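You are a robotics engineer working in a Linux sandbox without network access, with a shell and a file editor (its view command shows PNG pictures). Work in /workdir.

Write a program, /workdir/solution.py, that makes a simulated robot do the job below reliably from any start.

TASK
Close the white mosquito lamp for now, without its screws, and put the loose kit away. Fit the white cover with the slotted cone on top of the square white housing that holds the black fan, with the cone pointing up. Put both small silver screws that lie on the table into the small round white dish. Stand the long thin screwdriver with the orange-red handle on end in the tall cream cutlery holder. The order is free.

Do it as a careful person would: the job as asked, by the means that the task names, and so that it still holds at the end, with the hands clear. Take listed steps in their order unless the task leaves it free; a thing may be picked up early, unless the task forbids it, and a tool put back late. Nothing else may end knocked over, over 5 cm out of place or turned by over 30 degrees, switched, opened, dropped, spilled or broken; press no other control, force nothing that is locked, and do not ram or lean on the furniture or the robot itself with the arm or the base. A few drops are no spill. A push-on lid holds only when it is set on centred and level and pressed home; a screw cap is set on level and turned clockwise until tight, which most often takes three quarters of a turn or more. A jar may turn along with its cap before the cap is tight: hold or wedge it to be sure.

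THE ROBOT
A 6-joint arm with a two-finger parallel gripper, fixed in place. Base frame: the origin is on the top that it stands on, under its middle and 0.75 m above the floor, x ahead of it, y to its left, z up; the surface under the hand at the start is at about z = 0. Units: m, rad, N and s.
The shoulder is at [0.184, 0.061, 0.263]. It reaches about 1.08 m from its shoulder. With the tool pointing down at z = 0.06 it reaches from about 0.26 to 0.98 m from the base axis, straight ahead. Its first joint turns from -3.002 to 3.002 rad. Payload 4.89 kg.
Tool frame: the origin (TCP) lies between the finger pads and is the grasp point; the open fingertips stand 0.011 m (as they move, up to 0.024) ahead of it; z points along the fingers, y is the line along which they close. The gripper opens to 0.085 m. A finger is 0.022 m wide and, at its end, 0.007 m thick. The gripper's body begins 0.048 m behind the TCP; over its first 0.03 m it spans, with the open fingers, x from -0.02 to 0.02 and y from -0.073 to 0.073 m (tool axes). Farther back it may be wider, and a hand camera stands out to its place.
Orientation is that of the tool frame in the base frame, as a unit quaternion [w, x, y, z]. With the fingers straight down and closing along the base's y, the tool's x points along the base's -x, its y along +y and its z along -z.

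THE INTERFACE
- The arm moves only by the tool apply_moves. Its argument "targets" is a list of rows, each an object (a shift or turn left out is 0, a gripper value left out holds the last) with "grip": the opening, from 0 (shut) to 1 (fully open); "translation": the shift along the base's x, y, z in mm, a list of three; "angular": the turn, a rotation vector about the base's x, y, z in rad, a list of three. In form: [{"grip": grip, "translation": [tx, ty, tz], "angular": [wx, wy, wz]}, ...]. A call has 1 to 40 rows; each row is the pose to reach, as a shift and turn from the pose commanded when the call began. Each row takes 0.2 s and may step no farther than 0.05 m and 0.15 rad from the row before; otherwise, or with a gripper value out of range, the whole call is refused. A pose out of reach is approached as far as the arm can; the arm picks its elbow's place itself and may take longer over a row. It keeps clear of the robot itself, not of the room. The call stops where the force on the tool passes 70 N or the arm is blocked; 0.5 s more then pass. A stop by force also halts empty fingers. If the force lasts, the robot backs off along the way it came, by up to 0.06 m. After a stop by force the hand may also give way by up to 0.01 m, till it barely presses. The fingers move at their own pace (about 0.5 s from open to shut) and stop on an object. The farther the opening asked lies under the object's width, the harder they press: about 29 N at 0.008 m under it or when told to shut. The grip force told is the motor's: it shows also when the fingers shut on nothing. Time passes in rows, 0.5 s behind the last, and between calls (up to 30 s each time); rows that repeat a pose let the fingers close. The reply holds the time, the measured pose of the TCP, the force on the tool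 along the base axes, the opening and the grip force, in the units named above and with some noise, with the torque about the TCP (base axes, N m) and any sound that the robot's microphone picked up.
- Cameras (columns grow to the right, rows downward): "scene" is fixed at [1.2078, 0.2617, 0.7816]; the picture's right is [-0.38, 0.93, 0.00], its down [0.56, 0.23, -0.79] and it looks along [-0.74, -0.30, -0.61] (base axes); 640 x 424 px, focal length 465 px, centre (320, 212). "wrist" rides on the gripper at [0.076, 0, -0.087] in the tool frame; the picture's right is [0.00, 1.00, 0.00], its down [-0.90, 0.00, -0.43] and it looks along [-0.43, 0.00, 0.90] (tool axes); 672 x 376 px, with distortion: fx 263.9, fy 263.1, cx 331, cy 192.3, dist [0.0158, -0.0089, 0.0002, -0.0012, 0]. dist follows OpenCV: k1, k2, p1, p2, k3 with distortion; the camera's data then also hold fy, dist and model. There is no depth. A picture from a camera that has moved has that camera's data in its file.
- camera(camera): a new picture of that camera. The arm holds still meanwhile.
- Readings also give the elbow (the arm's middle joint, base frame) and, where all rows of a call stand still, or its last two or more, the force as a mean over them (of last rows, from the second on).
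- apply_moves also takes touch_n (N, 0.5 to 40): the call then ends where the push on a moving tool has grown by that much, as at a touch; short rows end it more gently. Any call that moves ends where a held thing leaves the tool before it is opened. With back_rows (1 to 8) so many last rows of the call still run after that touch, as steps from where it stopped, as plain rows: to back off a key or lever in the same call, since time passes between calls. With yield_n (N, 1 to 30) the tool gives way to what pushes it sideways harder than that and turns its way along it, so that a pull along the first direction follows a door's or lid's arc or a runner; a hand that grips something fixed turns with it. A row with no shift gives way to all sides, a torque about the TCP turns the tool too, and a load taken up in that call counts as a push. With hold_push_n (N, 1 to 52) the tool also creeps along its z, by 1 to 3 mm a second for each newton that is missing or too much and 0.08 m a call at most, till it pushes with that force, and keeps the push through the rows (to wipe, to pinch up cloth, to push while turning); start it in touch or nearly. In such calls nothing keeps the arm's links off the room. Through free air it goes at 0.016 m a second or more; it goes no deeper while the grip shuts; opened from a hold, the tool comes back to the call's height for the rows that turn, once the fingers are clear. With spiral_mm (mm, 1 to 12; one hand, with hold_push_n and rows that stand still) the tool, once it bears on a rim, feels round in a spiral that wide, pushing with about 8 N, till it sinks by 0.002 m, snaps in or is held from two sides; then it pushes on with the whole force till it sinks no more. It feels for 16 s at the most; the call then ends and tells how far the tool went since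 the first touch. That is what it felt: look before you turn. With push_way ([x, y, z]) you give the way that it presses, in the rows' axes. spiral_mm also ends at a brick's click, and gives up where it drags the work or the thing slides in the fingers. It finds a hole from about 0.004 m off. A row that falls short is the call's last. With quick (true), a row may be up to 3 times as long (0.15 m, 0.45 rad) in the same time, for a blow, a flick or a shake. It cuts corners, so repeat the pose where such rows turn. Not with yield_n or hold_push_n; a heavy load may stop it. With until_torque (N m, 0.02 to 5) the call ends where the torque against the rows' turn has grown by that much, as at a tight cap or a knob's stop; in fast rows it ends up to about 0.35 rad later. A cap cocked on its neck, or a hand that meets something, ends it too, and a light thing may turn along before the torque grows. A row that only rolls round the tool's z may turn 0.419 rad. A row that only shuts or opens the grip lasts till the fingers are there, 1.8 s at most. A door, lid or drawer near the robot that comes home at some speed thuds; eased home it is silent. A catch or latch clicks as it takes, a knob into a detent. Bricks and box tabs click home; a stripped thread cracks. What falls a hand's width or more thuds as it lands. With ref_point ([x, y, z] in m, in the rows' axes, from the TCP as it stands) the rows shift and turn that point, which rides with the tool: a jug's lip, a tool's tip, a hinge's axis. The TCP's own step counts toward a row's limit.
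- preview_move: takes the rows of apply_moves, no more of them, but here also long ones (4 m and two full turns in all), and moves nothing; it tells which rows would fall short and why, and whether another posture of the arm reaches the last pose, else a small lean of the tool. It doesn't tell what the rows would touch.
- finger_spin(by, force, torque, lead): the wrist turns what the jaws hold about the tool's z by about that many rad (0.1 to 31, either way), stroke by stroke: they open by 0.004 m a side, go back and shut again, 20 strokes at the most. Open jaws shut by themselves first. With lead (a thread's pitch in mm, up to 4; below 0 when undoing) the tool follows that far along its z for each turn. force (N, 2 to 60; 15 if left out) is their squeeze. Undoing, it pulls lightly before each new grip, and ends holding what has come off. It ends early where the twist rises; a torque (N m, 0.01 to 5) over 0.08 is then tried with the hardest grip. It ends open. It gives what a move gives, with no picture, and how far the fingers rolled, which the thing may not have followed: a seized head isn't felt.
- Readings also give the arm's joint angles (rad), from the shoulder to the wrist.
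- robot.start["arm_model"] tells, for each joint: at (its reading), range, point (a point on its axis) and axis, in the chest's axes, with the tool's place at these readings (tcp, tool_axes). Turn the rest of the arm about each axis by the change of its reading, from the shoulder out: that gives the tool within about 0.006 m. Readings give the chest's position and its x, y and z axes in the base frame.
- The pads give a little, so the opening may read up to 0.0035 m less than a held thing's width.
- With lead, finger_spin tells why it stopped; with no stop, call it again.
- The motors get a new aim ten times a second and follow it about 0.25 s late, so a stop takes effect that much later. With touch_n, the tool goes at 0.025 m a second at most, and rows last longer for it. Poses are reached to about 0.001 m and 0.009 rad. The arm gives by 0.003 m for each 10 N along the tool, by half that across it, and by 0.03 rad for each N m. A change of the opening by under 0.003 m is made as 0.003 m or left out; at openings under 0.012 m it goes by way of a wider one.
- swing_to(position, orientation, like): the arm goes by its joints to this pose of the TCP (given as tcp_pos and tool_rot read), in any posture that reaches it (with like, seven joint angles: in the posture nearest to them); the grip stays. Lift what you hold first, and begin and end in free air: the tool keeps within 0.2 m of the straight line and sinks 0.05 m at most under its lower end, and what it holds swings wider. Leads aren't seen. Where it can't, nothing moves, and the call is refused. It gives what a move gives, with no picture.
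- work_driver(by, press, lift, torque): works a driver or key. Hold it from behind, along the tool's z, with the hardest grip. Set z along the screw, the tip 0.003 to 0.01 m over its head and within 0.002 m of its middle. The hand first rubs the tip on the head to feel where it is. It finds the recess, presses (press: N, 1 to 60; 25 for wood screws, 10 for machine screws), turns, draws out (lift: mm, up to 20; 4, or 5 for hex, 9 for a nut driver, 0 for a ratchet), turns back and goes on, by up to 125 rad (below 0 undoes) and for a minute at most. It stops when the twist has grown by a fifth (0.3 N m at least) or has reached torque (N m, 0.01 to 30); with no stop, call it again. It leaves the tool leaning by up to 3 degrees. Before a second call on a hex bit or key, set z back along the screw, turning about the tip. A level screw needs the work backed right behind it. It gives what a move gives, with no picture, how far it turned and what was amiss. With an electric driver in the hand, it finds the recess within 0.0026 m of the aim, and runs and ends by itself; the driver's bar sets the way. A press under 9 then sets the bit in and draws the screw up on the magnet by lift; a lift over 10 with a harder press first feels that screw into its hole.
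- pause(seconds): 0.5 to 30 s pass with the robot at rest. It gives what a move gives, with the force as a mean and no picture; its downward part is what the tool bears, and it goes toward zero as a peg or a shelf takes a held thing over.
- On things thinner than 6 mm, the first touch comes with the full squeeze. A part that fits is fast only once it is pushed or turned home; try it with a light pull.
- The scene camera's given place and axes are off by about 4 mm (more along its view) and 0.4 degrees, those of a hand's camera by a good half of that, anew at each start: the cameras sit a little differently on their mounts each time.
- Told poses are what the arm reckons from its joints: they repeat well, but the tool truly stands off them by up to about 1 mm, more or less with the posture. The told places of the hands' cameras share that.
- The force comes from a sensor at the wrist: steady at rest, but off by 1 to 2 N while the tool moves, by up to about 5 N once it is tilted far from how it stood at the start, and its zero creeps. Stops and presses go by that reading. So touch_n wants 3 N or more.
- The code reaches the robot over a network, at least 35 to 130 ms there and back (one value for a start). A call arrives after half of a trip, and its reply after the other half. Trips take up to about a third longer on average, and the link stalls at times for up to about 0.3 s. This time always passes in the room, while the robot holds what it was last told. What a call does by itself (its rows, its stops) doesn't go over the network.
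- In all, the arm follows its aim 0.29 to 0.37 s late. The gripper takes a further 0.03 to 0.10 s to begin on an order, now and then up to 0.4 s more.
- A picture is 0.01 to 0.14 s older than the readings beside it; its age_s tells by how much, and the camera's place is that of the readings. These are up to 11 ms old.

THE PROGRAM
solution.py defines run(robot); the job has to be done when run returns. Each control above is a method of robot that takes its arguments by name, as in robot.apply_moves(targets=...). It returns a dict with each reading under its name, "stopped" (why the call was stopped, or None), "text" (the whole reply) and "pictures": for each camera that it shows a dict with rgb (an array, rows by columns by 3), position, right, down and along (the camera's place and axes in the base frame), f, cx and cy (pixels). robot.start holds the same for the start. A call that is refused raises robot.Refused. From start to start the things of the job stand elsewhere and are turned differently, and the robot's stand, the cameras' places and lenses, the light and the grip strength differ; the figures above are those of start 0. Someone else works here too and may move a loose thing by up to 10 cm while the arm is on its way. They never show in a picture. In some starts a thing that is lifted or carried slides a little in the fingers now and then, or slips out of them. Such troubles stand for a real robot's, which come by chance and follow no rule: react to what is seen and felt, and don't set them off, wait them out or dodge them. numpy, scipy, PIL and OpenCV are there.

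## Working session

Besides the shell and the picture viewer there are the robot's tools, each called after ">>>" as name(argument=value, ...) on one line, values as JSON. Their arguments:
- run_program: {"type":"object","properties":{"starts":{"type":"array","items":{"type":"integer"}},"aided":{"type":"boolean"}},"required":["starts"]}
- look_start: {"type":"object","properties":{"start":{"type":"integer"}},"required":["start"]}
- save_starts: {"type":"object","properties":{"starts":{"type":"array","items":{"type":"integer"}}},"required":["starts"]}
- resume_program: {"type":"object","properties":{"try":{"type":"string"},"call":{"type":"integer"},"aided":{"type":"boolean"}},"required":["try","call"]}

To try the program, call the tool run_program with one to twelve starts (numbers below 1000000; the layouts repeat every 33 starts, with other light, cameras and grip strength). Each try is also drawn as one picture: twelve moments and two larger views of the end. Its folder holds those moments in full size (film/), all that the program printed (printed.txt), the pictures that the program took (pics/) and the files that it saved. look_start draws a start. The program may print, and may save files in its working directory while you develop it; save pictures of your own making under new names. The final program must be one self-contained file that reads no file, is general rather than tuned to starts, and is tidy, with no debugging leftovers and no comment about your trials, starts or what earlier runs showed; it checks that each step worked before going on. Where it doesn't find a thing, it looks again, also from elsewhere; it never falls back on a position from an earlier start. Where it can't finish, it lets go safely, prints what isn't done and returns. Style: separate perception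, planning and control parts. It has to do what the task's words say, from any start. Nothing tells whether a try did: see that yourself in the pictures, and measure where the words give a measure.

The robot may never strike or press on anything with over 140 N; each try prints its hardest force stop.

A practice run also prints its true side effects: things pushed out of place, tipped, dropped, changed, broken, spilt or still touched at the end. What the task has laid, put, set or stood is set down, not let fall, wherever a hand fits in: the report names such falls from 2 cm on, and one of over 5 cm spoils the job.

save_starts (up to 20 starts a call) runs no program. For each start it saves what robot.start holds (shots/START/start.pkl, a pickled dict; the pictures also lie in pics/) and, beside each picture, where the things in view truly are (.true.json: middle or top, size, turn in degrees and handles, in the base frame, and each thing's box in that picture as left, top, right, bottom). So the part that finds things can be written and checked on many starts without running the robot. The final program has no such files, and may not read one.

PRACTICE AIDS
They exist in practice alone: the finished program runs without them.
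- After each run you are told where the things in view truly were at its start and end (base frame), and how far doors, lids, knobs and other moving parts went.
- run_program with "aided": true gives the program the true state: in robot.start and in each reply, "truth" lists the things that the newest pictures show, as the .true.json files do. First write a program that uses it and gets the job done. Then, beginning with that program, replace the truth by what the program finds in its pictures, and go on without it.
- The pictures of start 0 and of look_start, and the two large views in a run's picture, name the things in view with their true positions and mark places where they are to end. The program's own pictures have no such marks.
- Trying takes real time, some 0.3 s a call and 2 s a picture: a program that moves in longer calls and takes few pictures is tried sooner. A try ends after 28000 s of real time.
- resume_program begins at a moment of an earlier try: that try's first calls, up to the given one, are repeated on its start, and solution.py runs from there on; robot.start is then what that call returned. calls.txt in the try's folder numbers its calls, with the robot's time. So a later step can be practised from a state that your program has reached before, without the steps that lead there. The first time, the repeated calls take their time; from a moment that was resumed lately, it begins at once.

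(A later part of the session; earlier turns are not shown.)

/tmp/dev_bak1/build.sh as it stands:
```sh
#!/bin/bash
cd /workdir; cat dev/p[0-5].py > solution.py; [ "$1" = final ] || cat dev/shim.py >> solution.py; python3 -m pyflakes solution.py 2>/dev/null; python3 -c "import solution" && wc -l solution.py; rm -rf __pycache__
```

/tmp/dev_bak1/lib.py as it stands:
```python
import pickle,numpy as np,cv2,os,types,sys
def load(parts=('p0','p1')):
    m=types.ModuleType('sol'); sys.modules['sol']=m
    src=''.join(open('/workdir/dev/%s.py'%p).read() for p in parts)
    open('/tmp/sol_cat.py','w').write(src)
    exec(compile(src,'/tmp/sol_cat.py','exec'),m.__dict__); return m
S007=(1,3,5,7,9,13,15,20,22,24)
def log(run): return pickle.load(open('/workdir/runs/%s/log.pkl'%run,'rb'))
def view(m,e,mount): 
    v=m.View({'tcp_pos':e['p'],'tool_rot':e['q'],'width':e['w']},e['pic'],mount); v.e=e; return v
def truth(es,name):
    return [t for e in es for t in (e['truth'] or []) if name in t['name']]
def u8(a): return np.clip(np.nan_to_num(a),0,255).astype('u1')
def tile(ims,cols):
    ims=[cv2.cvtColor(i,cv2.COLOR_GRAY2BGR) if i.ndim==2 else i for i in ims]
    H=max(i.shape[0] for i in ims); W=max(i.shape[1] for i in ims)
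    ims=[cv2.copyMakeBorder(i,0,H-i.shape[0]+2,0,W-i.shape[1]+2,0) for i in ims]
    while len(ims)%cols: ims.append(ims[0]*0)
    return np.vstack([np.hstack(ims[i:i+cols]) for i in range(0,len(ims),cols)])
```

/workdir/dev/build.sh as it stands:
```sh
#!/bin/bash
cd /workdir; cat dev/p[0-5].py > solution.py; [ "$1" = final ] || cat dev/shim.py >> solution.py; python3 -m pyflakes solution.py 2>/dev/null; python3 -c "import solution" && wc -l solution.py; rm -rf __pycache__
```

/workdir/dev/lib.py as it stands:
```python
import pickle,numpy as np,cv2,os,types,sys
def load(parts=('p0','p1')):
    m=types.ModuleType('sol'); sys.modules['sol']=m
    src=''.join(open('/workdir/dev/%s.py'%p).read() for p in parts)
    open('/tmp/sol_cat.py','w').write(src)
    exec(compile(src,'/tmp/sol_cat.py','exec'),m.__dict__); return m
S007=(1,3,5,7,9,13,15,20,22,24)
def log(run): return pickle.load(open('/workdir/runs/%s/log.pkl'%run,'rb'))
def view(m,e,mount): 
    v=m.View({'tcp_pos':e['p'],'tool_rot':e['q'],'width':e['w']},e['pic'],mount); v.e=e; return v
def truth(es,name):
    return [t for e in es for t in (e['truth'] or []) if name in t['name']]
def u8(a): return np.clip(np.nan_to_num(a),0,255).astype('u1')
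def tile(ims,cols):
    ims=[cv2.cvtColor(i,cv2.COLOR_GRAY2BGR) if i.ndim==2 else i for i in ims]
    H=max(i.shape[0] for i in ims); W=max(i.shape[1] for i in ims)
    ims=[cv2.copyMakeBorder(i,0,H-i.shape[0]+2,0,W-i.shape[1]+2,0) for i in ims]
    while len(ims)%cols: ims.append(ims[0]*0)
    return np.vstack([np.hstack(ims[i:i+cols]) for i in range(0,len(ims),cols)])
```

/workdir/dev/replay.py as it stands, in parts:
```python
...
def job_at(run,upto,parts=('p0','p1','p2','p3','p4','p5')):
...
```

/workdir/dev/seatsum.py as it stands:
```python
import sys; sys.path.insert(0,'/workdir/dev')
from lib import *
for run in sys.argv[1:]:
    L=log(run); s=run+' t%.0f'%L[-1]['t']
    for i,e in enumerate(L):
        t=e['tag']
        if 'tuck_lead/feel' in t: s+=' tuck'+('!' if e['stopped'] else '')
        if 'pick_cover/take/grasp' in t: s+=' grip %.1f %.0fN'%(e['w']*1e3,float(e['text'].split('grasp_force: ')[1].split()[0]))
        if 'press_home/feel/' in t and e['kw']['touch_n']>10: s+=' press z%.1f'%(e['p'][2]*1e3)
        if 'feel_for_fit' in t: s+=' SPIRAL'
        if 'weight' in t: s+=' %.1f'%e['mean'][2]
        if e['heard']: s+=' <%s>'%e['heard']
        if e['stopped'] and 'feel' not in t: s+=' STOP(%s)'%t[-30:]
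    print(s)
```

```bash
cd /workdir && cat dev/shim.py dev/replay.py dev/t6.py dev/show.py; ls runs
```

```text
import pickle as _pk, sys as _sys, time as _time, traceback as _tb
np.set_printoptions(precision=4, suppress=True, linewidth=200)
_real_run = run
class _Log:
    def __init__(s, r):
        s.r, s.start, s.Refused, s.L, s.last = r, r.start, r.Refused, [], r.start
    def __getattr__(s, name):
        def f(**kw):
            o0 = getattr(s.r, name)(**kw)
            o = s.last = {**s.last, 'stopped': None, 'heard': None, **o0} if name == 'camera' else o0
            fr = _sys._getframe(1); st = []
            while fr: st.append(fr.f_code.co_name); fr = fr.f_back
            st = st[:st.index('run')] if 'run' in st else st
            e = dict(call=name, tag='/'.join(st[::-1][1:]), p=o['tcp_pos'], q=o['tool_rot'], w=o['width'], F=o['force'], t=o['time'], stopped=o['stopped'],
                     heard=o.get('heard'), mean=o.get('mean force'), truth=o.get('truth'), text=o['text'], kw={k: v for k, v in kw.items() if k != 'targets'}, n=len(kw.get('targets', [])), cpu=_time.process_time())
            if name == 'camera': e['pic'] = o['pictures'][kw['camera']]
            s.L.append(e)
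            return o0
        return f
def run(robot):
    r = _Log(robot); _pk.dump({k: v for k, v in robot.start.items() if k != 'pictures'}, open('start.pkl', 'wb'))
    try: _real_run(r)
    except Exception: _tb.print_exc(file=_sys.stdout)
    _pk.dump(r.L, open('log.pkl', 'wb'))
"""Offline replay: feeds a run's logged replies to the present code (as long as the calls line up)."""
import sys; sys.path.insert(0,'/workdir/dev')
from lib import *
class Stop(BaseException): pass
class Replay:
    class Refused(Exception): pass
    def __init__(s, run, upto=10**9):
        s.L=log(run); s.i=0; s.upto=min(upto,len(s.L))
        s.start={'tcp_pos':[0.4124,-0.4118,0.4731],'tool_rot':[0,0,1,0],'width':0.0851,'chest position':[0,0,0.2629],'arm_model':{'point':[[0.06,0,0]]},'stopped':None}
        if os.path.exists('/workdir/runs/%s/start.pkl'%run): s.start=pickle.load(open('/workdir/runs/%s/start.pkl'%run,'rb'))
    def __getattr__(s,name):
        def f(**kw):
            if s.i>=s.upto: raise Stop()
            e=s.L[s.i]
            if e['call']!=name: print('DIVERGED at',s.i,name,e['call']); raise Stop()
            s.i+=1
            o={'tcp_pos':e['p'],'tool_rot':e['q'],'width':e['w'],'force':e['F'],'stopped':e['stopped'],'heard':e['heard'],'mean force':e['mean'],'text':e['text']}
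            if 'pic' in e: o['pictures']={'wrist':e['pic']}
            return o
        return f
def job_at(run,upto,parts=('p0','p1','p2','p3','p4','p5')):
    m=load(parts); r=Replay(run,upto); jobs=[]
    J=m.Job
    def mk(robot): jobs.append(J(robot)); return jobs[-1]
    m.Job=mk
    try: m.run(r)
    except Stop: pass
    return m,jobs[0],r.L
import sys; sys.path.insert(0,'/workdir/dev')
from inhand import *
import time
sh=np.array([0.06,0,0.263])
def area(step): return m.Grid(sh+[0.15,-0.75,0],sh+[0.85,0.75,0],step)
ims=[]
for run,lo,hi in (('017_start11',0,25),('017_start10',262,296),('017_start8',0,25)):
    L=log(run); mo=mount_of(run)
    vs=[view(m,e,mo) for e in L[lo:hi] if e['call']=='camera' and 'survey' in e['tag'] and 'calib' not in e['tag']]
    t=time.time(); things={}; room=m.Room(sh,area(0.005),vs,things); print(run,len(vs),time.time()-t)
    for o in m.OUTLINES:
        for p in m.find_outlines(vs,o,area(0.002)):
            pts,n=o.points(32); ring=p.to_base(pts+n*(o.blur+0.005))
            print('  ',o.name,p.vector[:4],room.could_hold(o,p),np.mean((room.look_up(room.table_margin, ring) > 0) & (room.look_up(room.heights, ring) < 0.03)))
            if room.could_hold(o,p): things.setdefault(o,p)
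    room.update()
    def pic():
        im=cv2.applyColorMap(u8((room.distances<0).sum(axis=2)*5),cv2.COLORMAP_TURBO); im[room.table_margin<=0]//=3
        return cv2.resize(im[:115],None,fx=2,fy=2,interpolation=0)
    ims.append(pic())
    t=time.time(); cl=[e for e in L[25:] if e['call']=='camera' and ('locate' in e['tag'] or 'calib' in e['tag'] or 'lying' in e['tag'])][:8]
    for e in cl: room.update([view(m,e,mo)])
    print(len(cl),time.time()-t); ims.append(pic())
cv2.imwrite('dev/m1.png',tile(ims,2))
import pickle,sys,numpy as np
from scipy.spatial.transform import Rotation as R
L=pickle.load(open('/workdir/runs/%s/log.pkl'%sys.argv[1],'rb'))
args=sys.argv[2:]; names=[a for a in args if a.startswith('+')]; args=[a for a in args if not a.startswith('+')]
if args and not args[0].isdigit():
    a=next(i for i,e in enumerate(L) if args[0] in e['tag']); b=a+int(args[1]) if len(args)>1 else len(L)
else: a,b=(int(args[0]),int(args[1])) if args else (0,len(L))
skip=('follow','trace','call','<genexpr>','close_views','views_of','look_at','set_opening','move','close_lamp','put_screws_away','stand_driver')
for i,e in enumerate(L):
    if not a<=i<b or e['call']=='pause' and not 'weight' in e['tag']: continue
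    if 'survey' in e['tag'] and not e['stopped'] and '+all' not in names and 'survey' in L[i-1]['tag'] and i+1<len(L) and 'survey' in L[i+1]['tag']: continue
    w,x,y,z=e['q']; ang=R.from_matrix(R.from_quat([x,y,z,w]).as_matrix()@np.diag([-1.,1,-1])).as_euler('ZYX',degrees=True)
    tr=' '.join('|%d %d %d y%s t%s'%(*np.round(np.array(t['centre'])*1000),t.get('yaw'),t.get('tilt')) if 'corners' not in t else '|lead x%d y%d z%d'%(np.array(t['corners'])[:,0].min()*1000,np.array(t['corners'])[:,1].max()*1000,t['top_z']*1000) for n in names for t in e['truth'] or [] if n[1:] in t['name']).replace('.0 ',' ')
    print(i,'/'.join(t[:7] for t in e['tag'].split('/') if t not in skip)[-24:],'cam' if e['call']=='camera' else '','%.1f %.1f %.1f'%tuple(np.array(e['p'])*1000),'%.0f %.0f'%tuple(ang[:2]),'w%.0f'%(e['w']*1e3),'F%.1f'%(e['mean'] or e['F'])[2],(e['stopped'] or '').split(':')[-1][:22],e['heard'] or '',tr)
003_start0
004_start0
005_start0
006_start0
007_start1
007_start13
007_start15
007_start20
007_start22
007_start24
007_start3
007_start5
007_start7
007_start9
008_start2
009_start0
010_start0
011_start0
012_start0
013_start0
014_start0
015_start0
016_start0
017_start10
017_start11
017_start2
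017_start4
017_start6
017_start8
018_start2
019_start11
019_start12
019_start14
019_start16
019_start2
019_start4
020_start15
020_start16
020_start19
020_start22
020_start25
020_start7
021_start22
```

```bash
cd /workdir && dev/build.sh && python3 - <<'E'
import sys; sys.path.insert(0,'dev')
from replay import *
m,job,L=job_at('020_start19',39)
print(job.things.keys(), job.driver)
E
```

```text
1475 solution.py
dict_keys([Outline(name='housing', half=(0.0475, 0.0475), corner=0.0163, height=0.0799, top=0.082, is_rim=True, dark_middle=True, squeeze=0.0, squeeze_yaw=0.0), Outline(name='holder', half=(0.0453, 0.0423), corner=0.0153, height=0.1791, top=0.207, is_rim=True, dark_middle=False, squeeze=0.0, squeeze_yaw=0.0), Outline(name='dish', half=(0.0505, 0.0505), corner=0.0505, height=0.0218, top=0.023, is_rim=False, dark_middle=False, squeeze=0.0, squeeze_yaw=0.0), Outline(name='cover', half=(0.0485, 0.0485), corner=0.0176, height=0.0084, top=0.055, is_rim=False, dark_middle=False, squeeze=0.0, squeeze_yaw=0.0)]) Pose(position=array([0.73429318, 0.15214813, 0.        ]), yaw=np.float64(0.06812132888706139), pitch=0.0, roll=0.0)
```

>>> run_program(starts=[22,19,25], aided=true)

```text
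start 22: the program ran to its end; ended at 255 s after 146 calls; force stops 0; side effects: none; picture: runs/022_start22/film.png
truly, at the start (base frame, m): slotted cone cover middle [0.509, -0.505, 0.027], turned -4.0 degrees; mosquito lamp housing middle [0.612, -0.219, 0.04], turned 87.0 degrees; small dish middle [0.64, 0.3, 0.011], turned 90.0 degrees; red screwdriver middle [0.641, 0.146, 0.006], turned 94.0 degrees; cutlery holder middle [0.543, 0.05, 0.11], turned 81.0 degrees; vented catch box middle [0.35, 0.27, 0.031], turned 98.0 degrees; insulating tape middle [0.515, 0.385, 0.01], turned 90.0 degrees; hot air brush switch middle [0.45, 0.133, 0.048], slid to -0.0 (shut 0.0, open 0.014); pliers middle [0.581, 0.44, 0.008], turned 127.0 degrees; top third parts cabinet drawer middle [0.489, 0.711, 0.171], slid to 0.0 (shut 0.0, open 0.109); top second parts cabinet drawer middle [0.412, 0.711, 0.171], slid to 0.0 (shut 0.0, open 0.109); wooden box middle [0.288, 0.485, 0.03], turned 76.0 degrees; aa battery middle [0.478, 0.713, 0.16], turned 93.0 degrees; aa battery middle [0.422, 0.713, 0.16], turned 87.0 degrees; nut middle [0.572, 0.692, 0.157], turned 73.0 degrees
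truly, at the end (base frame, m): slotted cone cover middle [0.61, -0.218, 0.101], turned -93.0 degrees; mosquito lamp housing middle [0.61, -0.218, 0.04], turned 88.0 degrees; small dish middle [0.64, 0.3, 0.011], turned 90.0 degrees; red screwdriver middle [0.564, 0.044, 0.113], turned 81.0 degrees; cutlery holder middle [0.543, 0.05, 0.11], turned 81.0 degrees; fan rotor middle [0.609, -0.218, 0.066], turned to 6.2 degrees (shut 0.0, open 360.0); lamp fan middle [0.609, -0.218, 0.065], turned 84.0 degrees; cook button middle [0.402, -0.364, 0.186], slid to -0.0 (shut 0.0, open 0.002); warm button middle [0.382, -0.386, 0.186], slid to -0.0 (shut 0.0, open 0.002); black screwdriver middle [0.625, -0.047, 0.011], turned -64.0 degrees; rice cooker lid middle [0.3, -0.279, 0.173], turned to 0.1 degrees (shut 0.0, open 88.0); rice cooker handle middle [0.284, -0.155, 0.13], turned to -0.0 degrees (shut 0.0, open 98.0); rice cooker middle [0.299, -0.276, 0.079], turned 97.0 degrees; clear drip tray middle [0.543, 0.049, 0.013], turned 81.0 degrees; green marker middle [0.433, 0.04, 0.008], turned -39.0 degrees; stop button middle [0.242, -0.398, 0.186], slid to -0.0 (shut 0.0, open 0.002)
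truly, parts that move: hot air brush switch slides from 0 (shut) to 14 (open) mm: -0 at the start, -0 to -0 on the way, -0 at the end; top third parts cabinet drawer slides from 0 (shut) to 109 (open) mm: 0 at the start, 0 to 0 on the way, 0 at the end; top second parts cabinet drawer slides from 0 (shut) to 109 (open) mm: 0 at the start, 0 to 0 on the way, 0 at the end; cook button slides from 0 (shut) to 2 (open) mm: -0 at the start, -0 to -0 on the way, -0 at the end; warm button slides from 0 (shut) to 2 (open) mm: -0 at the start, -0 to -0 on the way, -0 at the end; rice cooker lid turns from 0 (shut) to 88 (open) degrees: 0.1 at the start, 0.1 to 0.1 on the way, 0.1 at the end; stop button slides from 0 (shut) to 2 (open) mm: -0 at the start, -0 to -0 on the way, -0 at the end; rice cooker handle turns from 0 (shut) to 98 (open) degrees: -0 at the start, -0 to -0 on the way, -0 at the end
Done: stand the screwdriver in the cutlery holder
Done: put both screws into the dish
Done: fit the cover on the housing

start 19: the program ran to its end; ended at 812 s after 467 calls; force stops 0; side effects: none; picture: runs/022_start19/film.png
truly, at the start (base frame, m): slotted cone cover middle [0.647, -0.423, 0.027], turned 170.0 degrees; mosquito lamp housing middle [0.612, -0.218, 0.04], turned 87.0 degrees; small dish middle [0.697, 0.272, 0.011], turned 41.0 degrees; red screwdriver middle [0.641, 0.146, 0.006], turned 94.0 degrees; cutlery holder middle [0.543, 0.05, 0.11], turned 81.0 degrees; cook button middle [0.402, -0.364, 0.186], slid to -0.0 (shut 0.0, open 0.002); fan lead middle [0.573, -0.19, 0.078]; rice cooker lid middle [0.3, -0.279, 0.173], turned to 0.1 degrees (shut 0.0, open 88.0); fan rotor middle [0.611, -0.218, 0.066], turned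 to 5.0 degrees (shut 0.0, open 360.0); lamp fan middle [0.611, -0.218, 0.065], turned 84.0 degrees; rice cooker handle middle [0.284, -0.155, 0.13], turned to -0.0 degrees (shut 0.0, open 98.0)
truly, at the end (base frame, m): slotted cone cover middle [0.607, -0.209, 0.101], turned 86.0 degrees; mosquito lamp housing middle [0.607, -0.209, 0.04], turned 86.0 degrees; long screw middle [0.689, 0.277, 0.006], turned 147.0 degrees; small dish middle [0.697, 0.272, 0.011], turned 41.0 degrees; long screw middle [0.708, 0.272, 0.006], turned 149.0 degrees; red screwdriver middle [0.565, 0.045, 0.113], turned 81.0 degrees; cutlery holder middle [0.543, 0.05, 0.11], turned 81.0 degrees; fan rotor middle [0.607, -0.209, 0.066], turned to 5.5 degrees (shut 0.0, open 360.0); black screwdriver middle [0.625, -0.046, 0.011], turned -64.0 degrees; rice cooker lid middle [0.3, -0.279, 0.173], turned to 0.1 degrees (shut 0.0, open 88.0); rice cooker handle middle [0.284, -0.155, 0.13], turned to -0.0 degrees (shut 0.0, open 98.0); rice cooker middle [0.3, -0.275, 0.079], turned 97.0 degrees; clear drip tray middle [0.543, 0.049, 0.013], turned 81.0 degrees; green marker middle [0.433, 0.04, 0.008], turned -39.0 degrees; marker cap middle [0.463, 0.076, 0.008], turned -39.0 degrees
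truly, parts that move: cook button slides from 0 (shut) to 2 (open) mm: -0 at the start, -0 to -0 on the way, -0 at the end; rice cooker lid turns from 0 (shut) to 88 (open) degrees: 0.1 at the start, 0.1 to 0.1 on the way, 0.1 at the end; fan rotor turns from 0 (shut) to 360 (open) degrees: 5 at the start, 1.2 to 10.2 on the way, 5.5 at the end; rice cooker handle turns from 0 (shut) to 98 (open) degrees: -0 at the start, -0 to -0 on the way, -0 at the end; stop button slides from 0 (shut) to 2 (open) mm: -0 at the start, -0 to -0 on the way, -0 at the end; warm button slides from 0 (shut) to 2 (open) mm: -0 at the start, -0 to -0 on the way, -0 at the end; hot air brush switch slides from 0 (shut) to 14 (open) mm: -0 at the start, -0 to -0 on the way, -0 at the end; power strip switch turns from -12 (shut) to 12 (open) degrees: 12 at the start, 12 to 12 on the way, 12 at the end
Done: stand the screwdriver in the cutlery holder
Done: put both screws into the dish
  the cover did not stay on the housing
  the housing was not found
  the housing was not found
  the housing was not found
  the housing was not found
  the housing was not found
  the housing was not found
NOT done: fit the cover on the housing (the housing was not found)

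start 25: the program ran to its end; ended at 336 s after 178 calls; force stops 0; side effects: none; picture: runs/022_start25/film.png
truly, at the start (base frame, m): slotted cone cover middle [0.571, -0.491, 0.027], turned -89.0 degrees; mosquito lamp housing middle [0.612, -0.218, 0.04], turned 87.0 degrees; small dish middle [0.692, 0.279, 0.011], turned -106.0 degrees; red screwdriver middle [0.641, 0.146, 0.006], turned 94.0 degrees; cutlery holder middle [0.543, 0.05, 0.11], turned 81.0 degrees; hot air brush switch middle [0.45, 0.133, 0.048], slid to -0.0 (shut 0.0, open 0.014)
truly, at the end (base frame, m): slotted cone cover middle [0.611, -0.219, 0.101], turned -93.0 degrees; mosquito lamp housing middle [0.611, -0.219, 0.04], turned 87.0 degrees; long screw middle [0.701, 0.274, 0.006], turned 132.0 degrees; small dish middle [0.692, 0.279, 0.011], turned -106.0 degrees; red screwdriver middle [0.554, 0.032, 0.112], turned 82.0 degrees; cutlery holder middle [0.537, 0.053, 0.11], turned 81.0 degrees; fan rotor middle [0.61, -0.218, 0.066], turned to 6.0 degrees (shut 0.0, open 360.0); lamp fan middle [0.61, -0.218, 0.065], turned 84.0 degrees; black screwdriver middle [0.624, -0.044, 0.011], turned -63.0 degrees; rice cooker lid middle [0.3, -0.279, 0.173], turned to 0.1 degrees (shut 0.0, open 88.0); rice cooker handle middle [0.284, -0.155, 0.13], turned to -0.0 degrees (shut 0.0, open 98.0); clear drip tray middle [0.54, 0.05, 0.013], turned 82.0 degrees; rice cooker middle [0.3, -0.275, 0.079], turned 97.0 degrees
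truly, parts that move: hot air brush switch slides from 0 (shut) to 14 (open) mm: -0 at the start, -0 to -0 on the way, -0 at the end; cook button slides from 0 (shut) to 2 (open) mm: -0 at the start, -0 to -0 on the way, -0 at the end; rice cooker lid turns from 0 (shut) to 88 (open) degrees: 0.1 at the start, 0.1 to 0.1 on the way, 0.1 at the end; stop button slides from 0 (shut) to 2 (open) mm: -0 at the start, -0 to -0 on the way, -0 at the end; rice cooker handle turns from 0 (shut) to 98 (open) degrees: -0 at the start, -0 to -0 on the way, -0 at the end; fan rotor turns from 0 (shut) to 360 (open) degrees: 5 at the start, 5 to 6 on the way, 6 at the end; warm button slides from 0 (shut) to 2 (open) mm: -0 at the start, -0 to -0 on the way, -0 at the end; power strip switch turns from -12 (shut) to 12 (open) degrees: 12 at the start, 12 to 12 on the way, 12 at the end
Done: stand the screwdriver in the cutlery holder
  something is in the way
Done: put both screws into the dish
Done: fit the cover on the housing
```

```bash
cd /workdir && python3 dev/show.py 022_start19 tuck_lead 110 +cover +housing +lead | cut -c1-200
```

```text
102 tuck_le/go  649.3 -219.2 163.0 0 0 w54 F0.2   |647 -423 27 y170 t0 |612 -218 40 y87 t0 |lead x560 y-172 z87
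104 tuck_le/look cam 649.4 -218.9 163.1 0 0 w54 F0.3   |647 -423 27 y170 t0 |612 -218 40 y87 t0 |lead x560 y-172 z87
105 tuck_le/go  649.4 -218.9 163.0 0 0 w0 F0.2   |647 -423 27 y170 t0 |612 -218 40 y87 t0 |lead x560 y-172 z87
106 tuck_le/go  543.3 -167.3 136.3 53 -0 w0 F0.4   |647 -423 27 y170 t0 |612 -218 40 y87 t0 |lead x560 y-172 z87
108 tuck_le/look cam 543.4 -167.3 136.3 53 -0 w0 F0.6   |647 -423 27 y170 t0 |612 -218 40 y87 t0 |lead x560 y-172 z87
109 tuck_le/touch_d/feel  543.7 -167.4 105.9 53 -0 w0 F0.9   |647 -423 27 y170 t0 |612 -218 40 y87 t0 |lead x560 y-172 z87
110 tuck_le/feel  581.6 -195.9 105.6 53 0 w0 F0.4   |647 -423 27 y170 t0 |612 -218 40 y87 t0 |lead x574 y-186 z87
111 tuck_le  581.8 -196.8 135.6 53 0 w0 F0.3   |647 -423 27 y170 t0 |612 -218 40 y87 t0 |lead x575 y-180 z92
112 tuck_le/go  649.8 -218.0 163.0 0 0 w0 F0.4   |647 -423 27 y170 t0 |612 -218 40 y87 t0 |lead x575 y-180 z92
113 tuck_le/go  649.8 -218.1 163.0 -0 0 w54 F0.4   |647 -423 27 y170 t0 |612 -218 40 y87 t0 |lead x575 y-180 z92
115 tuck_le/look cam 649.8 -218.1 163.0 -0 0 w54 F0.4   |647 -423 27 y170 t0 |612 -218 40 y87 t0 |lead x575 y-180 z92
116 locate/go  678.6 -423.5 121.1 0 0 w54 F0.8   |647 -423 27 y170 t0 |612 -218 40 y87 t0 |lead x575 y-180 z92
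118 locate/look cam 678.7 -423.5 121.2 0 0 w54 F0.6   |647 -423 27 y170 t0 |612 -218 40 y87 t0 |lead x575 y-180 z92
119 pick_co/go  647.3 -422.9 102.5 -80 -0 w54 F0.5   |647 -423 27 y170 t0 |612 -218 40 y87 t0 |lead x575 y-180 z92
121 pick_co/check_p/look cam 647.3 -422.9 102.6 -80 -0 w54 F0.5   |647 -423 27 y170 t0 |612 -218 40 y87 t0 |lead x575 y-180 z92
122 pick_co/touch_d/feel  647.6 -423.4 71.6 -80 -0 w54 F0.5   |647 -423 27 y170 t0 |612 -218 40 y87 t0 |lead x575 y-180 z92
124 pick_co/check_p/look cam 647.6 -423.4 71.7 -80 -0 w54 F0.4   |647 -423 27 y170 t0 |612 -218 40 y87 t0 |lead x575 y-180 z92
125 pick_co/take/grasp  646.7 -423.7 72.2 -80 -0 w32 F1.0   |647 -423 27 y170 t0 |612 -218 40 y87 t0 |lead x575 y-180 z92
126 pick_co/take  646.8 -423.5 101.7 -80 -0 w32 F-0.1   |647 -422 57 y170 t0 |612 -218 40 y87 t0 |lead x575 y-180 z92
127 seat_co/go  650.6 -348.5 175.9 -163 -0 w32 F0.1   |652 -348 131 y87 t0 |612 -218 40 y87 t0 |lead x575 y-180 z92
129 seat_co/look_at/look cam 650.6 -348.5 175.8 -163 -0 w32 F0.0   |652 -348 131 y87 t0 |612 -218 40 y87 t0 |lead x575 y-180 z92
130 seat_co/go  609.6 -217.9 175.7 -163 1 w32 F0.3   |611 -218 131 y87 t1 |612 -218 40 y87 t0 |lead x575 y-180 z92
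132 seat_co/look_at/look cam 609.6 -218.1 175.6 -163 1 w32 F0.4   |611 -218 131 y87 t1 |612 -218 40 y87 t0 |lead x575 y-180 z92
133 seat_co/press_h  608.8 -218.6 163.6 -163 1 w32 F0.4   |610 -218 119 y87 t1 |612 -218 40 y87 t0 |lead x575 y-180 z92
134 seat_co/press_h/weight  608.8 -218.6 163.5 -163 1 w32 F0.3   |610 -218 119 y87 t1 |612 -218 40 y87 t0 |lead x575 y-180 z92
135 seat_co/press_h/feel  610.2 -218.9 145.8 -163 1 w32 F1.7  the force on the tool snap |611 -218 101 y87 t0 |611 -218 40 y87 t0 |lead x575 y-180 z79
136 seat_co/press_h  609.9 -218.8 150.3 -163 1 w32 F-1.8   |611 -219 106 y87 t0 |611 -219 45 y87 t0 |lead x575 y-181 z84
137 seat_co/press_h/weight  609.9 -218.8 150.2 -163 1 w32 F-1.7   |611 -219 106 y87 t0 |611 -219 45 y87 t0 |lead x575 y-181 z84
138 seat_co/press_h/feel  610.2 -219.3 145.8 -163 1 w32 F0.9  the force on the tool  |611 -219 101 y87 t0 |611 -219 40 y87 t0 |lead x575 y-181 z79
139 seat_co/let_go/release  609.5 -219.4 145.6 -163 1 w54 F-0.5   |609 -210 101 y89 t0 |609 -210 40 y89 t0 |lead x570 y-175 z79
140 seat_co/let_go  609.3 -219.5 175.6 -163 1 w54 F0.2   |609 -210 101 y89 t0 |609 -210 40 y89 t0 |lead x570 y-175 z79
141 locate/go  582.8 -226.0 207.8 -163 -0 w54 F0.4   |609 -210 101 y89 t0 |609 -210 40 y89 t0 |lead x570 y-175 z79
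143 locate/look cam 582.9 -225.9 207.7 -163 -0 w54 F0.2   |609 -210 101 y89 t0 |609 -210 40 y89 t0 |lead x570 y-175 z79
144 locate/go  638.8 -210.5 207.6 -6 -0 w54 F0.4   |609 -210 101 y89 t0 |609 -210 40 y89 t0 |lead x570 y-175 z79
145 locate/go  641.1 -210.0 196.0 -0 0 w54 F0.2   |609 -210 101 y89 t0 |609 -210 40 y89 t0 |lead x570 y-175 z79
147 locate/look cam 641.1 -210.0 196.1 -0 0 w54 F0.2   |609 -210 101 y89 t0 |609 -210 40 y89 t0 |lead x570 y-175 z79
148 pick_co/go  609.1 -209.7 175.3 0 -0 w54 F0.2   |609 -210 101 y89 t0 |609 -210 40 y89 t0 |lead x570 y-175 z79
150 pick_co/check_p/look cam 609.1 -209.7 175.3 0 -0 w54 F0.3   |609 -210 101 y89 t0 |609 -210 40 y89 t0 |lead x570 y-175 z79
151 pick_co/touch_d/feel  609.7 -209.8 145.6 -0 -0 w54 F1.0   |609 -210 101 y89 t0 |609 -210 40 y89 t0 |lead x570 y-175 z79
153 pick_co/check_p/look cam 609.7 -209.8 145.8 -0 -0 w54 F0.7   |609 -210 101 y89 t0 |609 -210 40 y89 t0 |lead x570 y-175 z79
154 pick_co/take/grasp  609.6 -209.6 146.1 -0 -0 w33 F0.8   |609 -210 101 y89 t0 |609 -210 40 y89 t0 |lead x570 y-175 z79
155 pick_co/take  609.3 -209.8 175.8 -0 -0 w33 F-2.0   |609 -209 131 y89 t0 |609 -209 70 y89 t0 |lead x570 y-175 z109
156 seat_co/go  615.8 -83.5 176.2 -2 -0 w33 F-1.4   |615 -83 131 y87 t0 |616 -83 70 y87 t0 |lead x578 y-48 z110
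158 seat_co/look_at/look cam 615.8 -83.6 176.1 -2 -0 w33 F-1.4   |615 -83 131 y87 t0 |616 -83 70 y87 t0 |lead x578 y-48 z110
159 seat_co/locate/go  631.4 -218.7 242.7 -1 0 w33 F-1.6   |631 -219 198 y88 t0 |631 -218 137 y88 t0 |lead x593 y-182 z176
161 seat_co/locate/look cam 631.4 -218.7 242.6 -1 0 w33 F-1.4   |631 -219 198 y88 t0 |631 -218 137 y88 t0 |lead x593 y-182 z176
162 seat_co/locate/go  611.6 -211.3 306.1 84 0 w33 F-1.8   |612 -212 261 y173 t0 |612 -212 200 y173 t0 |lead x575 y-227 z240
164 seat_co/locate/look cam 611.7 -211.3 306.2 84 0 w33 F-1.6   |612 -212 261 y173 t0 |612 -212 200 y173 t0 |lead x575 y-227 z240
165 seat_co/locate/go  611.5 -209.4 363.1 -29 -0 w33 F-1.9   |611 -209 318 y60 t0 |611 -209 257 y60 t0 |lead x579 y-163 z297
166 seat_co/locate/go  610.4 -206.0 392.5 -88 0 w33 F-1.5   |611 -205 348 y1 t0 |611 -205 287 y1 t0 |lead x607 y-165 z326
168 seat_co/locate/look cam 610.4 -206.1 392.5 -87 0 w33 F-1.5   |611 -205 348 y1 t0 |611 -205 287 y1 t0 |lead x607 y-165 z326
169 recover/go  609.2 -209.9 176.5 -0 -0 w33 F-1.4   |608 -210 132 y88 t0 |608 -209 70 y88 t0 |lead x570 y-175 z110
170 recover/feel  609.6 -209.9 146.6 -0 -0 w33 F-1.5  the force on the tool  |609 -210 102 y88 t0 |609 -209 41 y88 t0 |lead x570 y-175 z80
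171 recover/let_go/release  609.6 -209.9 146.6 -0 -0 w45 F0.3   |609 -209 101 y88 t0 |609 -209 40 y88 t0 |lead x570 y-175 z79
172 recover/let_go  609.7 -209.9 176.6 -0 -0 w45 F-0.3   |609 -209 101 y88 t0 |609 -209 40 y88 t0 |lead x570 y-175 z79
173 survey/go  376.0 -382.5 342.5 -50 0 w45 F0.5   |609 -209 101 y88 t0 |609 -209 40 y88 t0 |lead x570 y-175 z79
204 survey/look cam 450.5 -473.2 315.0 -50 34 w85 F-0.2   |609 -209 101 y88 t0 |609 -209 40 y88 t0 |lead x570 y-175 z79
205 locate/go  450.5 -473.2 315.0 -50 34 w54 F-0.1   |609 -209 101 y88 t0 |609 -209 40 y88 t0 |lead x570 y-175 z79
206 locate/go  641.1 -209.7 196.4 0 0 w54 F0.8   |609 -209 101 y88 t0 |609 -209 40 y88 t0 |lead x570 y-175 z79
208 locate/look cam 640.9 -209.9 196.4 -0 0 w54 F0.7   |609 -209 101 y88 t0 |609 -209 40 y88 t0 |lead x570 y-175 z79
209 pick_co/go  608.4 -209.6 175.3 0 0 w54 F0.2   |609 -209 101 y88 t0 |609 -209 40 y88 t0 |lead x570 y-175 z79
211 pick_co/check_p/look cam 608.5 -209.6 175.3 -0 0 w54 F0.4   |609 -209 101 y88 t0 |609 -209 40 y88 t0 |lead x570 y-175 z79
```

```bash
cd /workdir && python3 dev/show.py 022_start25 0 110 +red +holder +long | cut -c1-220; grep -c . runs/022_start22/calls.txt;  python3 dev/show.py 022_start22 pick_cover 60 +cover | cut -c1-200
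```

```text
0 survey  442.7 -315.7 363.1 -40 -0 w85 F0.0   |641 146 6 y94 t92 |543 50 110 y81 t0
33 survey/calibra/look cam 591.0 -187.6 162.6 126 -0 w54 F-0.1   |641 146 6 y94 t92 |543 50 110 y81 t0 |580 -108 2 y90 t86 |650 -108 2 y90 t86
34 lying_d/go  673.0 86.5 159.2 0 -0 w54 F-0.4   |641 146 6 y94 t92 |543 50 110 y81 t0 |580 -108 2 y90 t86 |650 -108 2 y90 t86
35 lying_d/go  666.8 147.2 153.1 0 -0 w54 F0.0   |641 146 6 y94 t92 |543 50 110 y81 t0 |580 -108 2 y90 t86 |650 -108 2 y90 t86
37 lying_d/look cam 666.8 147.0 153.2 -0 -0 w54 F0.0   |641 146 6 y94 t92 |543 50 110 y81 t0 |650 -108 2 y90 t86
38 pick_dr/go  666.8 147.0 153.1 -0 -0 w30 F-0.0   |641 146 6 y94 t92 |543 50 110 y81 t0 |650 -108 2 y90 t86
39 pick_dr/go  723.6 151.4 55.5 4 40 w30 F0.4   |641 146 6 y94 t92 |543 50 110 y81 t0 |650 -108 2 y90 t86
41 pick_dr/check_p/look cam 723.2 151.6 55.9 4 40 w30 F0.4   |641 146 6 y94 t92 |543 50 110 y81 t0 |580 -108 2 y90 t86
42 pick_dr/touch_d/feel  722.9 151.7 25.2 4 40 w30 F0.9  the force on the tool  |641 146 6 y94 t92 |543 50 110 y81 t0 |580 -108 2 y90 t86
43 pick_dr  722.8 151.9 26.0 4 40 w30 F0.3   |641 146 6 y94 t92 |543 50 110 y81 t0 |580 -108 2 y90 t86
45 pick_dr/check_p/look cam 722.9 151.8 26.0 4 40 w30 F0.2   |641 146 6 y94 t92 |543 50 110 y81 t0
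46 pick_dr/take/grasp  722.9 151.9 26.0 4 40 w18 F0.4   |641 146 6 y94 t92 |543 50 110 y81 t0
47 pick_dr/take  723.0 151.8 56.2 4 40 w18 F-0.7   |641 146 36 y94 t92 |543 50 110 y81 t0
48 put_dri/go  558.6 45.7 396.0 -9 -39 w18 F-1.6   |563 45 312 y81 t171 |543 50 110 y81 t0
49 put_dri/touch_d/feel  558.8 45.8 364.5 -9 -39 w18 F-1.1   |563 45 280 y81 t171 |543 50 110 y81 t0
51 put_dri/look cam 558.7 45.8 364.5 -9 -39 w18 F-1.1   |563 46 280 y81 t171 |543 50 110 y81 t0 |650 -108 2 y90 t86
52 put_dri/touch_d/feel  558.4 46.1 242.2 -9 -39 w18 F-1.5   |563 46 158 y81 t171 |543 50 110 y81 t0 |650 -108 2 y90 t86
53 put_dri/touch_d/feel  558.6 45.8 198.1 -9 -39 w18 F-0.2  the force on the tool  |563 45 114 y81 t171 |543 50 110 y81 t0 |650 -108 2 y90 t86
54 put_dri/let_go/release  558.6 45.8 198.0 -9 -39 w30 F-0.7   |565 45 113 y81 t170 |543 50 110 y81 t0 |650 -108 2 y90 t86
55 put_dri/let_go  527.8 50.8 256.9 -9 -39 w30 F-1.8   |565 45 113 y81 t170 |543 50 110 y81 t0 |650 -108 2 y90 t86
56 go  576.4 48.7 282.3 -0 0 w30 F-0.3   |565 45 113 y81 t170 |543 50 110 y81 t0 |650 -108 2 y90 t86
57 go  576.3 48.8 282.3 -0 0 w54 F-0.2   |565 45 113 y81 t170 |543 50 110 y81 t0 |650 -108 2 y90 t86
59 look cam 576.3 48.8 282.3 -0 0 w54 F-0.3   |565 45 113 y81 t170 |543 50 110 y81 t0 |580 -108 2 y90 t86 |650 -108 2 y90 t86
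60 look_in/go  740.4 278.7 64.7 -0 0 w54 F0.0   |565 45 113 y81 t170 |543 50 110 y81 t0 |580 -108 2 y90 t86 |650 -108 2 y90 t86
62 look_in/look cam 740.4 278.5 64.9 -0 0 w54 F-0.0   |565 45 113 y81 t170 |543 50 110 y81 t0
63 lying_s/go  684.8 -109.5 85.0 -0 -0 w54 F-0.7   |565 45 113 y81 t170 |543 50 110 y81 t0
65 lying_s/look cam 684.9 -109.2 84.9 -0 0 w54 F-0.6   |565 45 113 y81 t170 |543 50 110 y81 t0 |580 -108 2 y90 t86 |650 -108 2 y90 t86
66 carry_s/go  684.9 -109.3 84.9 -0 0 w17 F-0.6   |565 45 113 y81 t170 |543 50 110 y81 t0 |580 -108 2 y90 t86 |650 -108 2 y90 t86
67 carry_s/go  647.9 -109.0 53.6 9 0 w17 F-0.1   |565 45 113 y81 t170 |543 50 110 y81 t0 |580 -108 2 y90 t86 |650 -108 2 y90 t86
68 carry_s/touch_d/feel  648.3 -109.1 24.5 9 0 w17 F0.5  the force on the tool  |565 45 113 y81 t170 |543 50 110 y81 t0 |580 -108 2 y90 t86 |650 -108 2 y90 t86
69 carry_s/take/grasp  648.3 -109.1 24.5 9 0 w5 F-0.0   |565 45 113 y81 t170 |543 50 110 y81 t0 |580 -108 2 y90 t86 |650 -109 2 y86 t85
70 carry_s/take  648.2 -109.0 54.4 9 0 w5 F-0.9   |565 45 113 y81 t170 |543 50 110 y81 t0 |580 -108 2 y90 t86 |650 -109 33 y86 t85
71 carry_s/lay_scr/go  688.1 269.0 67.6 44 -0 w5 F-0.3   |565 45 113 y81 t170 |543 50 110 y81 t0 |580 -108 2 y90 t86 |690 270 46 y121 t85
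72 carry_s/lay_scr/go  685.2 287.3 68.8 45 -0 w5 F-0.4   |565 45 113 y81 t170 |543 50 110 y81 t0 |580 -108 2 y90 t86 |687 288 47 y122 t85
74 carry_s/lay_scr/look cam 685.2 287.2 68.8 45 -0 w5 F-0.6   |565 45 113 y81 t170 |543 50 110 y81 t0 |687 288 47 y122 t85
75 y_s/lay_scr/touch_d/feel  685.5 287.1 28.0 45 -0 w5 F0.4  the force on the tool  |565 45 113 y81 t170 |543 50 110 y81 t0 |687 288 6 y122 t85
76 carry_s/lay_scr  685.4 286.8 29.2 45 -0 w5 F-0.3   |565 45 113 y81 t170 |543 50 110 y81 t0 |687 288 7 y122 t85
77 s/lay_scr/let_go/release  685.4 286.8 29.2 45 -0 w13 F-0.1   |565 45 113 y81 t170 |543 50 110 y81 t0 |687 288 6 y125 t86
78 carry_s/lay_scr/let_go  685.7 287.0 68.9 45 -0 w13 F-1.0   |565 45 113 y81 t170 |543 50 110 y81 t0 |687 288 6 y125 t86
79 look_in/go  725.6 313.1 64.6 45 -0 w13 F-0.3   |565 45 113 y81 t170 |543 50 110 y81 t0 |687 288 6 y125 t86
80 look_in/go  725.6 313.1 64.7 45 -0 w54 F-0.4   |565 45 113 y81 t170 |543 50 110 y81 t0 |687 288 6 y125 t86
82 look_in/look cam 725.6 313.1 64.7 45 -0 w54 F-0.4   |565 45 113 y81 t170 |543 50 110 y81 t0 |687 288 6 y125 t86
83 lying_s/go  779.6 -83.7 85.3 -0 0 w54 F-0.4   |565 45 113 y81 t170 |543 50 110 y81 t0 |687 288 6 y125 t86
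85 lying_s/look cam 779.6 -83.6 85.3 0 0 w54 F-0.5   |565 45 113 y81 t170 |543 50 110 y81 t0
86 carry_s/go  779.6 -83.6 85.3 0 0 w17 F-0.4   |565 45 113 y81 t170 |543 50 110 y81 t0
87 carry_s/go  682.0 -14.8 54.1 27 0 w17 F-0.1   |565 45 113 y81 t170 |543 50 110 y81 t0
88 carry_s/touch_d/feel  682.0 -13.7 24.3 27 0 w17 F0.6  the force on the tool  |565 45 113 y81 t170 |543 50 110 y81 t0
89 carry_s/take/grasp  682.0 -13.6 24.4 27 0 w4 F0.2   |565 45 113 y81 t170 |543 50 110 y81 t0
90 carry_s/take  682.2 -13.6 54.0 27 0 w4 F-1.1   |565 45 113 y81 t170 |543 50 110 y81 t0
91 carry_s/lay_scr/go  699.0 272.0 68.2 45 -0 w4 F-0.9   |562 50 113 y84 t170 |539 55 110 y84 t0
93 carry_s/lay_scr/look cam 699.1 271.9 68.3 45 -0 w4 F-0.8   |562 50 113 y84 t170 |539 55 110 y84 t0 |687 288 6 y125 t86
94 y_s/lay_scr/touch_d/feel  699.3 272.1 38.1 45 -0 w4 F0.8  the force on the tool  |562 50 113 y84 t170 |539 55 110 y84 t0 |687 288 6 y125 t86
95 carry_s/lay_scr/touch_d  699.3 271.8 68.1 45 0 w4 F-1.3   |562 50 113 y84 t170 |539 55 110 y84 t0 |687 288 6 y125 t86
96 recover/go  681.9 -13.8 54.2 27 0 w4 F-0.9   |554 32 112 y82 t167 |537 53 110 y81 t0 |687 288 6 y125 t86
97 recover/feel  682.6 -13.9 24.1 27 0 w4 F0.5  the force on the tool  |554 32 112 y82 t167 |537 53 110 y81 t0 |687 288 6 y125 t86
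98 recover/let_go/release  682.6 -13.9 24.2 27 0 w16 F0.5   |554 32 112 y82 t167 |537 53 110 y81 t0 |687 288 6 y125 t86
99 recover/let_go  681.7 -13.9 54.0 27 0 w16 F-0.4   |554 32 112 y82 t167 |537 53 110 y81 t0 |687 288 6 y125 t86
100 look_in/go  734.7 300.9 65.0 27 -0 w16 F0.1   |554 32 112 y82 t167 |537 53 110 y81 t0 |687 288 6 y125 t86
101 look_in/go  734.8 300.8 65.0 27 -0 w54 F-0.1   |554 32 112 y82 t167 |537 53 110 y81 t0 |687 288 6 y125 t86
103 look_in/look cam 734.8 300.8 65.0 27 -0 w54 F-0.1   |554 32 112 y82 t167 |537 53 110 y81 t0 |687 288 6 y125 t86
104 lying_s/go  719.9 -14.2 85.0 -0 -0 w54 F-0.2   |554 32 112 y82 t167 |537 53 110 y81 t0 |687 288 6 y125 t86
106 lying_s/look cam 719.9 -13.9 84.9 -0 -0 w54 F-0.2   |554 32 112 y82 t167 |537 53 110 y81 t0
107 lying_s/go  684.9 14.8 127.3 86 0 w54 F-0.1   |554 32 112 y82 t167 |537 53 110 y81 t0
109 lying_s/look cam 684.9 14.7 127.2 86 0 w54 F-0.2   |554 32 112 y82 t167 |537 53 110 y81 t0 |687 288 6 y125 t86
146
120 pick_co/go  509.5 -505.2 102.4 68 -0 w54 F0.1   |509 -505 27 y-4 t0
122 pick_co/check_p/look cam 509.5 -505.1 102.4 68 -0 w54 F0.1   |509 -505 27 y-4 t0
123 pick_co/touch_d/feel  508.5 -505.4 71.8 69 0 w54 F0.0   |509 -505 27 y-4 t0
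125 pick_co/check_p/look cam 508.5 -505.4 71.9 69 0 w54 F0.4   |509 -505 27 y-4 t0
126 pick_co/take/grasp  508.5 -505.4 72.2 69 -0 w32 F2.1   |509 -505 27 y-4 t0
127 pick_co/take  508.2 -504.8 102.0 69 -0 w32 F-0.5   |508 -504 57 y-4 t0
128 seat_co/go  564.8 -345.7 175.4 -20 -0 w32 F0.1   |565 -345 127 y-94 t0
130 seat_co/look_at/look cam 564.8 -345.8 175.4 -20 -0 w32 F-0.1   |565 -345 127 y-94 t0
131 seat_co/go  610.3 -217.5 176.8 -19 -2 w32 F-0.4   |612 -218 128 y-94 t2
133 seat_co/look_at/look cam 610.2 -217.7 176.7 -19 -2 w32 F-0.4   |612 -219 128 y-94 t2
134 seat_co/press_h  609.1 -217.6 163.4 -19 -3 w32 F-0.3   |612 -219 115 y-94 t3
135 seat_co/press_h/weight  609.1 -217.4 163.3 -19 -3 w32 F-0.3   |612 -219 115 y-94 t3
136 seat_co/press_h/feel  610.6 -218.1 149.7 -19 -3 w32 F0.8  the force on the tool snap |612 -219 101 y-93 t0
137 seat_co/press_h  609.5 -217.9 153.9 -19 -3 w32 F-2.0   |610 -218 106 y-93 t0
138 seat_co/press_h/weight  609.6 -217.9 154.0 -19 -3 w32 F-2.1   |610 -218 106 y-93 t0
139 seat_co/press_h/feel  609.5 -217.8 149.7 -19 -3 w32 F0.0  the force on the tool  |610 -218 102 y-93 t0
140 seat_co/let_go/release  609.5 -217.8 149.7 -19 -3 w54 F-0.0   |610 -218 101 y-93 t0
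141 seat_co/let_go  609.2 -218.0 179.8 -19 -3 w54 F-0.7   |610 -218 101 y-93 t0
142 locate/go  639.0 -228.0 208.0 -20 -0 w54 F-0.2   |610 -218 101 y-93 t0
144 locate/look cam 638.9 -228.1 208.0 -20 -0 w54 F-0.0   |610 -218 101 y-93 t0
145   638.4 -227.9 299.7 -20 -0 w54 F-0.7   |610 -218 101 y-93 t0
```

```bash
cd /workdir && python3 dev/seatsum.py 019_start* 020_start* 022_start* 2>&1 | cut -c1-260; cat dev/lib.py | head -60; python3 dev/show.py 022_start25 110 150 +long +black | cut -c1-200
```

```text
Traceback (most recent call last):
  File "/workdir/dev/seatsum.py", line 4, in <module>
    L=log(run); s=run+' t%.0f'%L[-1]['t']
  File "/workdir/dev/lib.py", line 8, in log
    def log(run): return pickle.load(open('/workdir/runs/%s/log.pkl'%run,'rb'))
                                     ~~~~^^^^^^^^^^^^^^^^^^^^^^^^^^^^^^^^^^^^^
FileNotFoundError: [Errno 2] No such file or directory: '/workdir/runs/019_start*/log.pkl'
import pickle,numpy as np,cv2,os,types,sys
def load(parts=('p0','p1')):
    m=types.ModuleType('sol'); sys.modules['sol']=m
    src=''.join(open('/workdir/dev/%s.py'%p).read() for p in parts)
    open('/tmp/sol_cat.py','w').write(src)
    exec(compile(src,'/tmp/sol_cat.py','exec'),m.__dict__); return m
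S007=(1,3,5,7,9,13,15,20,22,24)
def log(run): return pickle.load(open('/workdir/runs/%s/log.pkl'%run,'rb'))
def view(m,e,mount): 
    v=m.View({'tcp_pos':e['p'],'tool_rot':e['q'],'width':e['w']},e['pic'],mount); v.e=e; return v
def truth(es,name):
    return [t for e in es for t in (e['truth'] or []) if name in t['name']]
def u8(a): return np.clip(np.nan_to_num(a),0,255).astype('u1')
def tile(ims,cols):
    ims=[cv2.cvtColor(i,cv2.COLOR_GRAY2BGR) if i.ndim==2 else i for i in ims]
    H=max(i.shape[0] for i in ims); W=max(i.shape[1] for i in ims)
    ims=[cv2.copyMakeBorder(i,0,H-i.shape[0]+2,0,W-i.shape[1]+2,0) for i in ims]
    while len(ims)%cols: ims.append(ims[0]*0)
    return np.vstack([np.hstack(ims[i:i+cols]) for i in range(0,len(ims),cols)])
110 lying_s/go  683.6 -23.7 187.0 -61 0 w54 F0.0   |687 288 6 y125 t86 |624 -44 11 y-63 t90
111 lying_s/go  683.6 -30.0 186.8 -86 0 w54 F0.0   |687 288 6 y125 t86 |624 -44 11 y-63 t90
113 lying_s/look cam 683.5 -30.0 186.8 -86 0 w54 F-0.1   |580 -108 2 y90 t86 |624 -44 11 y-63 t90
114 carry_s/go  683.5 -30.0 186.7 -86 0 w17 F-0.0   |580 -108 2 y90 t86 |624 -44 11 y-63 t90
115 carry_s/go  576.2 -108.9 54.7 11 0 w17 F0.2   |580 -108 2 y90 t86 |624 -44 11 y-63 t90
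116 carry_s/touch_d/feel  577.6 -109.4 24.2 11 0 w17 F0.6  the force on the tool  |580 -108 2 y90 t86 |624 -44 11 y-63 t90
117 carry_s/take/grasp  577.6 -109.4 24.2 11 0 w5 F0.4   |580 -109 3 y97 t87 |624 -44 11 y-63 t90
118 carry_s/take  577.6 -109.5 54.4 11 0 w5 F-0.3   |580 -109 33 y97 t87 |624 -44 11 y-63 t90
119 carry_s/lay_scr/go  696.3 139.5 67.8 45 -0 w5 F0.2   |698 142 47 y131 t88 |624 -44 11 y-63 t90
120 carry_s/lay_scr/go  699.8 271.4 68.0 45 -0 w5 F0.2   |702 274 47 y131 t88 |624 -44 11 y-63 t90
122 carry_s/lay_scr/look cam 699.8 271.3 68.1 45 -0 w5 F0.1   |702 273 47 y131 t88 |687 288 6 y125 t86 |624 -44 11 y-63 t90
123 y_s/lay_scr/touch_d/feel  699.8 271.3 28.1 45 -0 w5 F0.9  the force on the tool  |702 273 7 y131 t88 |687 288 6 y124 t86 |624 -44 11 y-63 t90
124 carry_s/lay_scr  700.0 271.0 29.0 45 -0 w5 F0.4   |702 273 8 y131 t88 |687 288 6 y124 t86 |624 -44 11 y-63 t90
125 s/lay_scr/let_go/release  700.0 271.0 29.0 45 -0 w13 F0.3   |701 274 6 y132 t86 |687 288 6 y124 t86 |624 -44 11 y-63 t90
126 carry_s/lay_scr/let_go  699.8 271.3 68.7 45 -0 w13 F0.0   |701 274 6 y132 t86 |687 288 6 y124 t86 |624 -44 11 y-63 t90
127 look_in/go  725.9 313.1 64.3 45 -0 w13 F0.2   |701 274 6 y132 t86 |687 288 6 y124 t86 |624 -44 11 y-63 t90
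128 look_in/go  726.0 313.0 64.4 45 -0 w54 F0.3   |701 274 6 y132 t86 |687 288 6 y124 t86 |624 -44 11 y-63 t90
130 look_in/look cam 726.0 313.0 64.4 45 -0 w54 F0.3   |701 274 6 y132 t86 |687 288 6 y124 t86 |624 -44 11 y-63 t90
131 look_in/go  666.4 309.1 97.5 130 -0 w54 F0.1   |701 274 6 y132 t86 |687 288 6 y124 t86 |624 -44 11 y-63 t90
133 look_in/look cam 666.4 309.1 97.4 130 -0 w54 F0.3   |701 274 6 y132 t86 |687 288 6 y124 t86 |624 -44 11 y-63 t90
134 tuck_le/go  653.2 -119.3 163.3 0 0 w54 F0.2   |701 274 6 y132 t86 |687 288 6 y124 t86 |624 -44 11 y-63 t90
135 tuck_le/go  650.0 -218.7 162.7 0 0 w54 F0.1   |701 274 6 y132 t86 |687 288 6 y124 t86 |624 -44 11 y-63 t90
137 tuck_le/look cam 650.1 -218.4 162.8 0 0 w54 F0.1   |624 -44 11 y-63 t90
138 tuck_le/go  650.1 -218.4 162.7 0 0 w0 F0.1   |624 -44 11 y-63 t90
139 tuck_le/go  547.9 -158.5 136.5 46 -0 w0 F-0.2   |624 -44 11 y-63 t90
141 tuck_le/look cam 548.0 -158.4 136.5 46 -0 w0 F-0.1   |624 -44 11 y-63 t90
142 tuck_le/touch_d/feel  547.7 -157.7 106.0 47 0 w0 F0.5   |624 -44 11 y-63 t90
143 tuck_le/feel  582.5 -191.5 105.8 47 -0 w0 F0.0   |624 -44 11 y-63 t90
144 tuck_le  582.2 -191.2 135.5 47 -0 w0 F-0.1   |624 -44 11 y-63 t90
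145 tuck_le/go  650.0 -218.9 163.4 -0 0 w0 F0.1   |624 -44 11 y-63 t90
146 tuck_le/go  650.0 -218.9 163.4 -0 -0 w54 F0.1   |624 -44 11 y-63 t90
148 tuck_le/look cam 650.0 -218.9 163.4 -0 -0 w54 F0.1   |624 -44 11 y-63 t90
149 locate/go  602.7 -491.5 120.9 -0 0 w54 F0.1   |624 -44 11 y-63 t90
```

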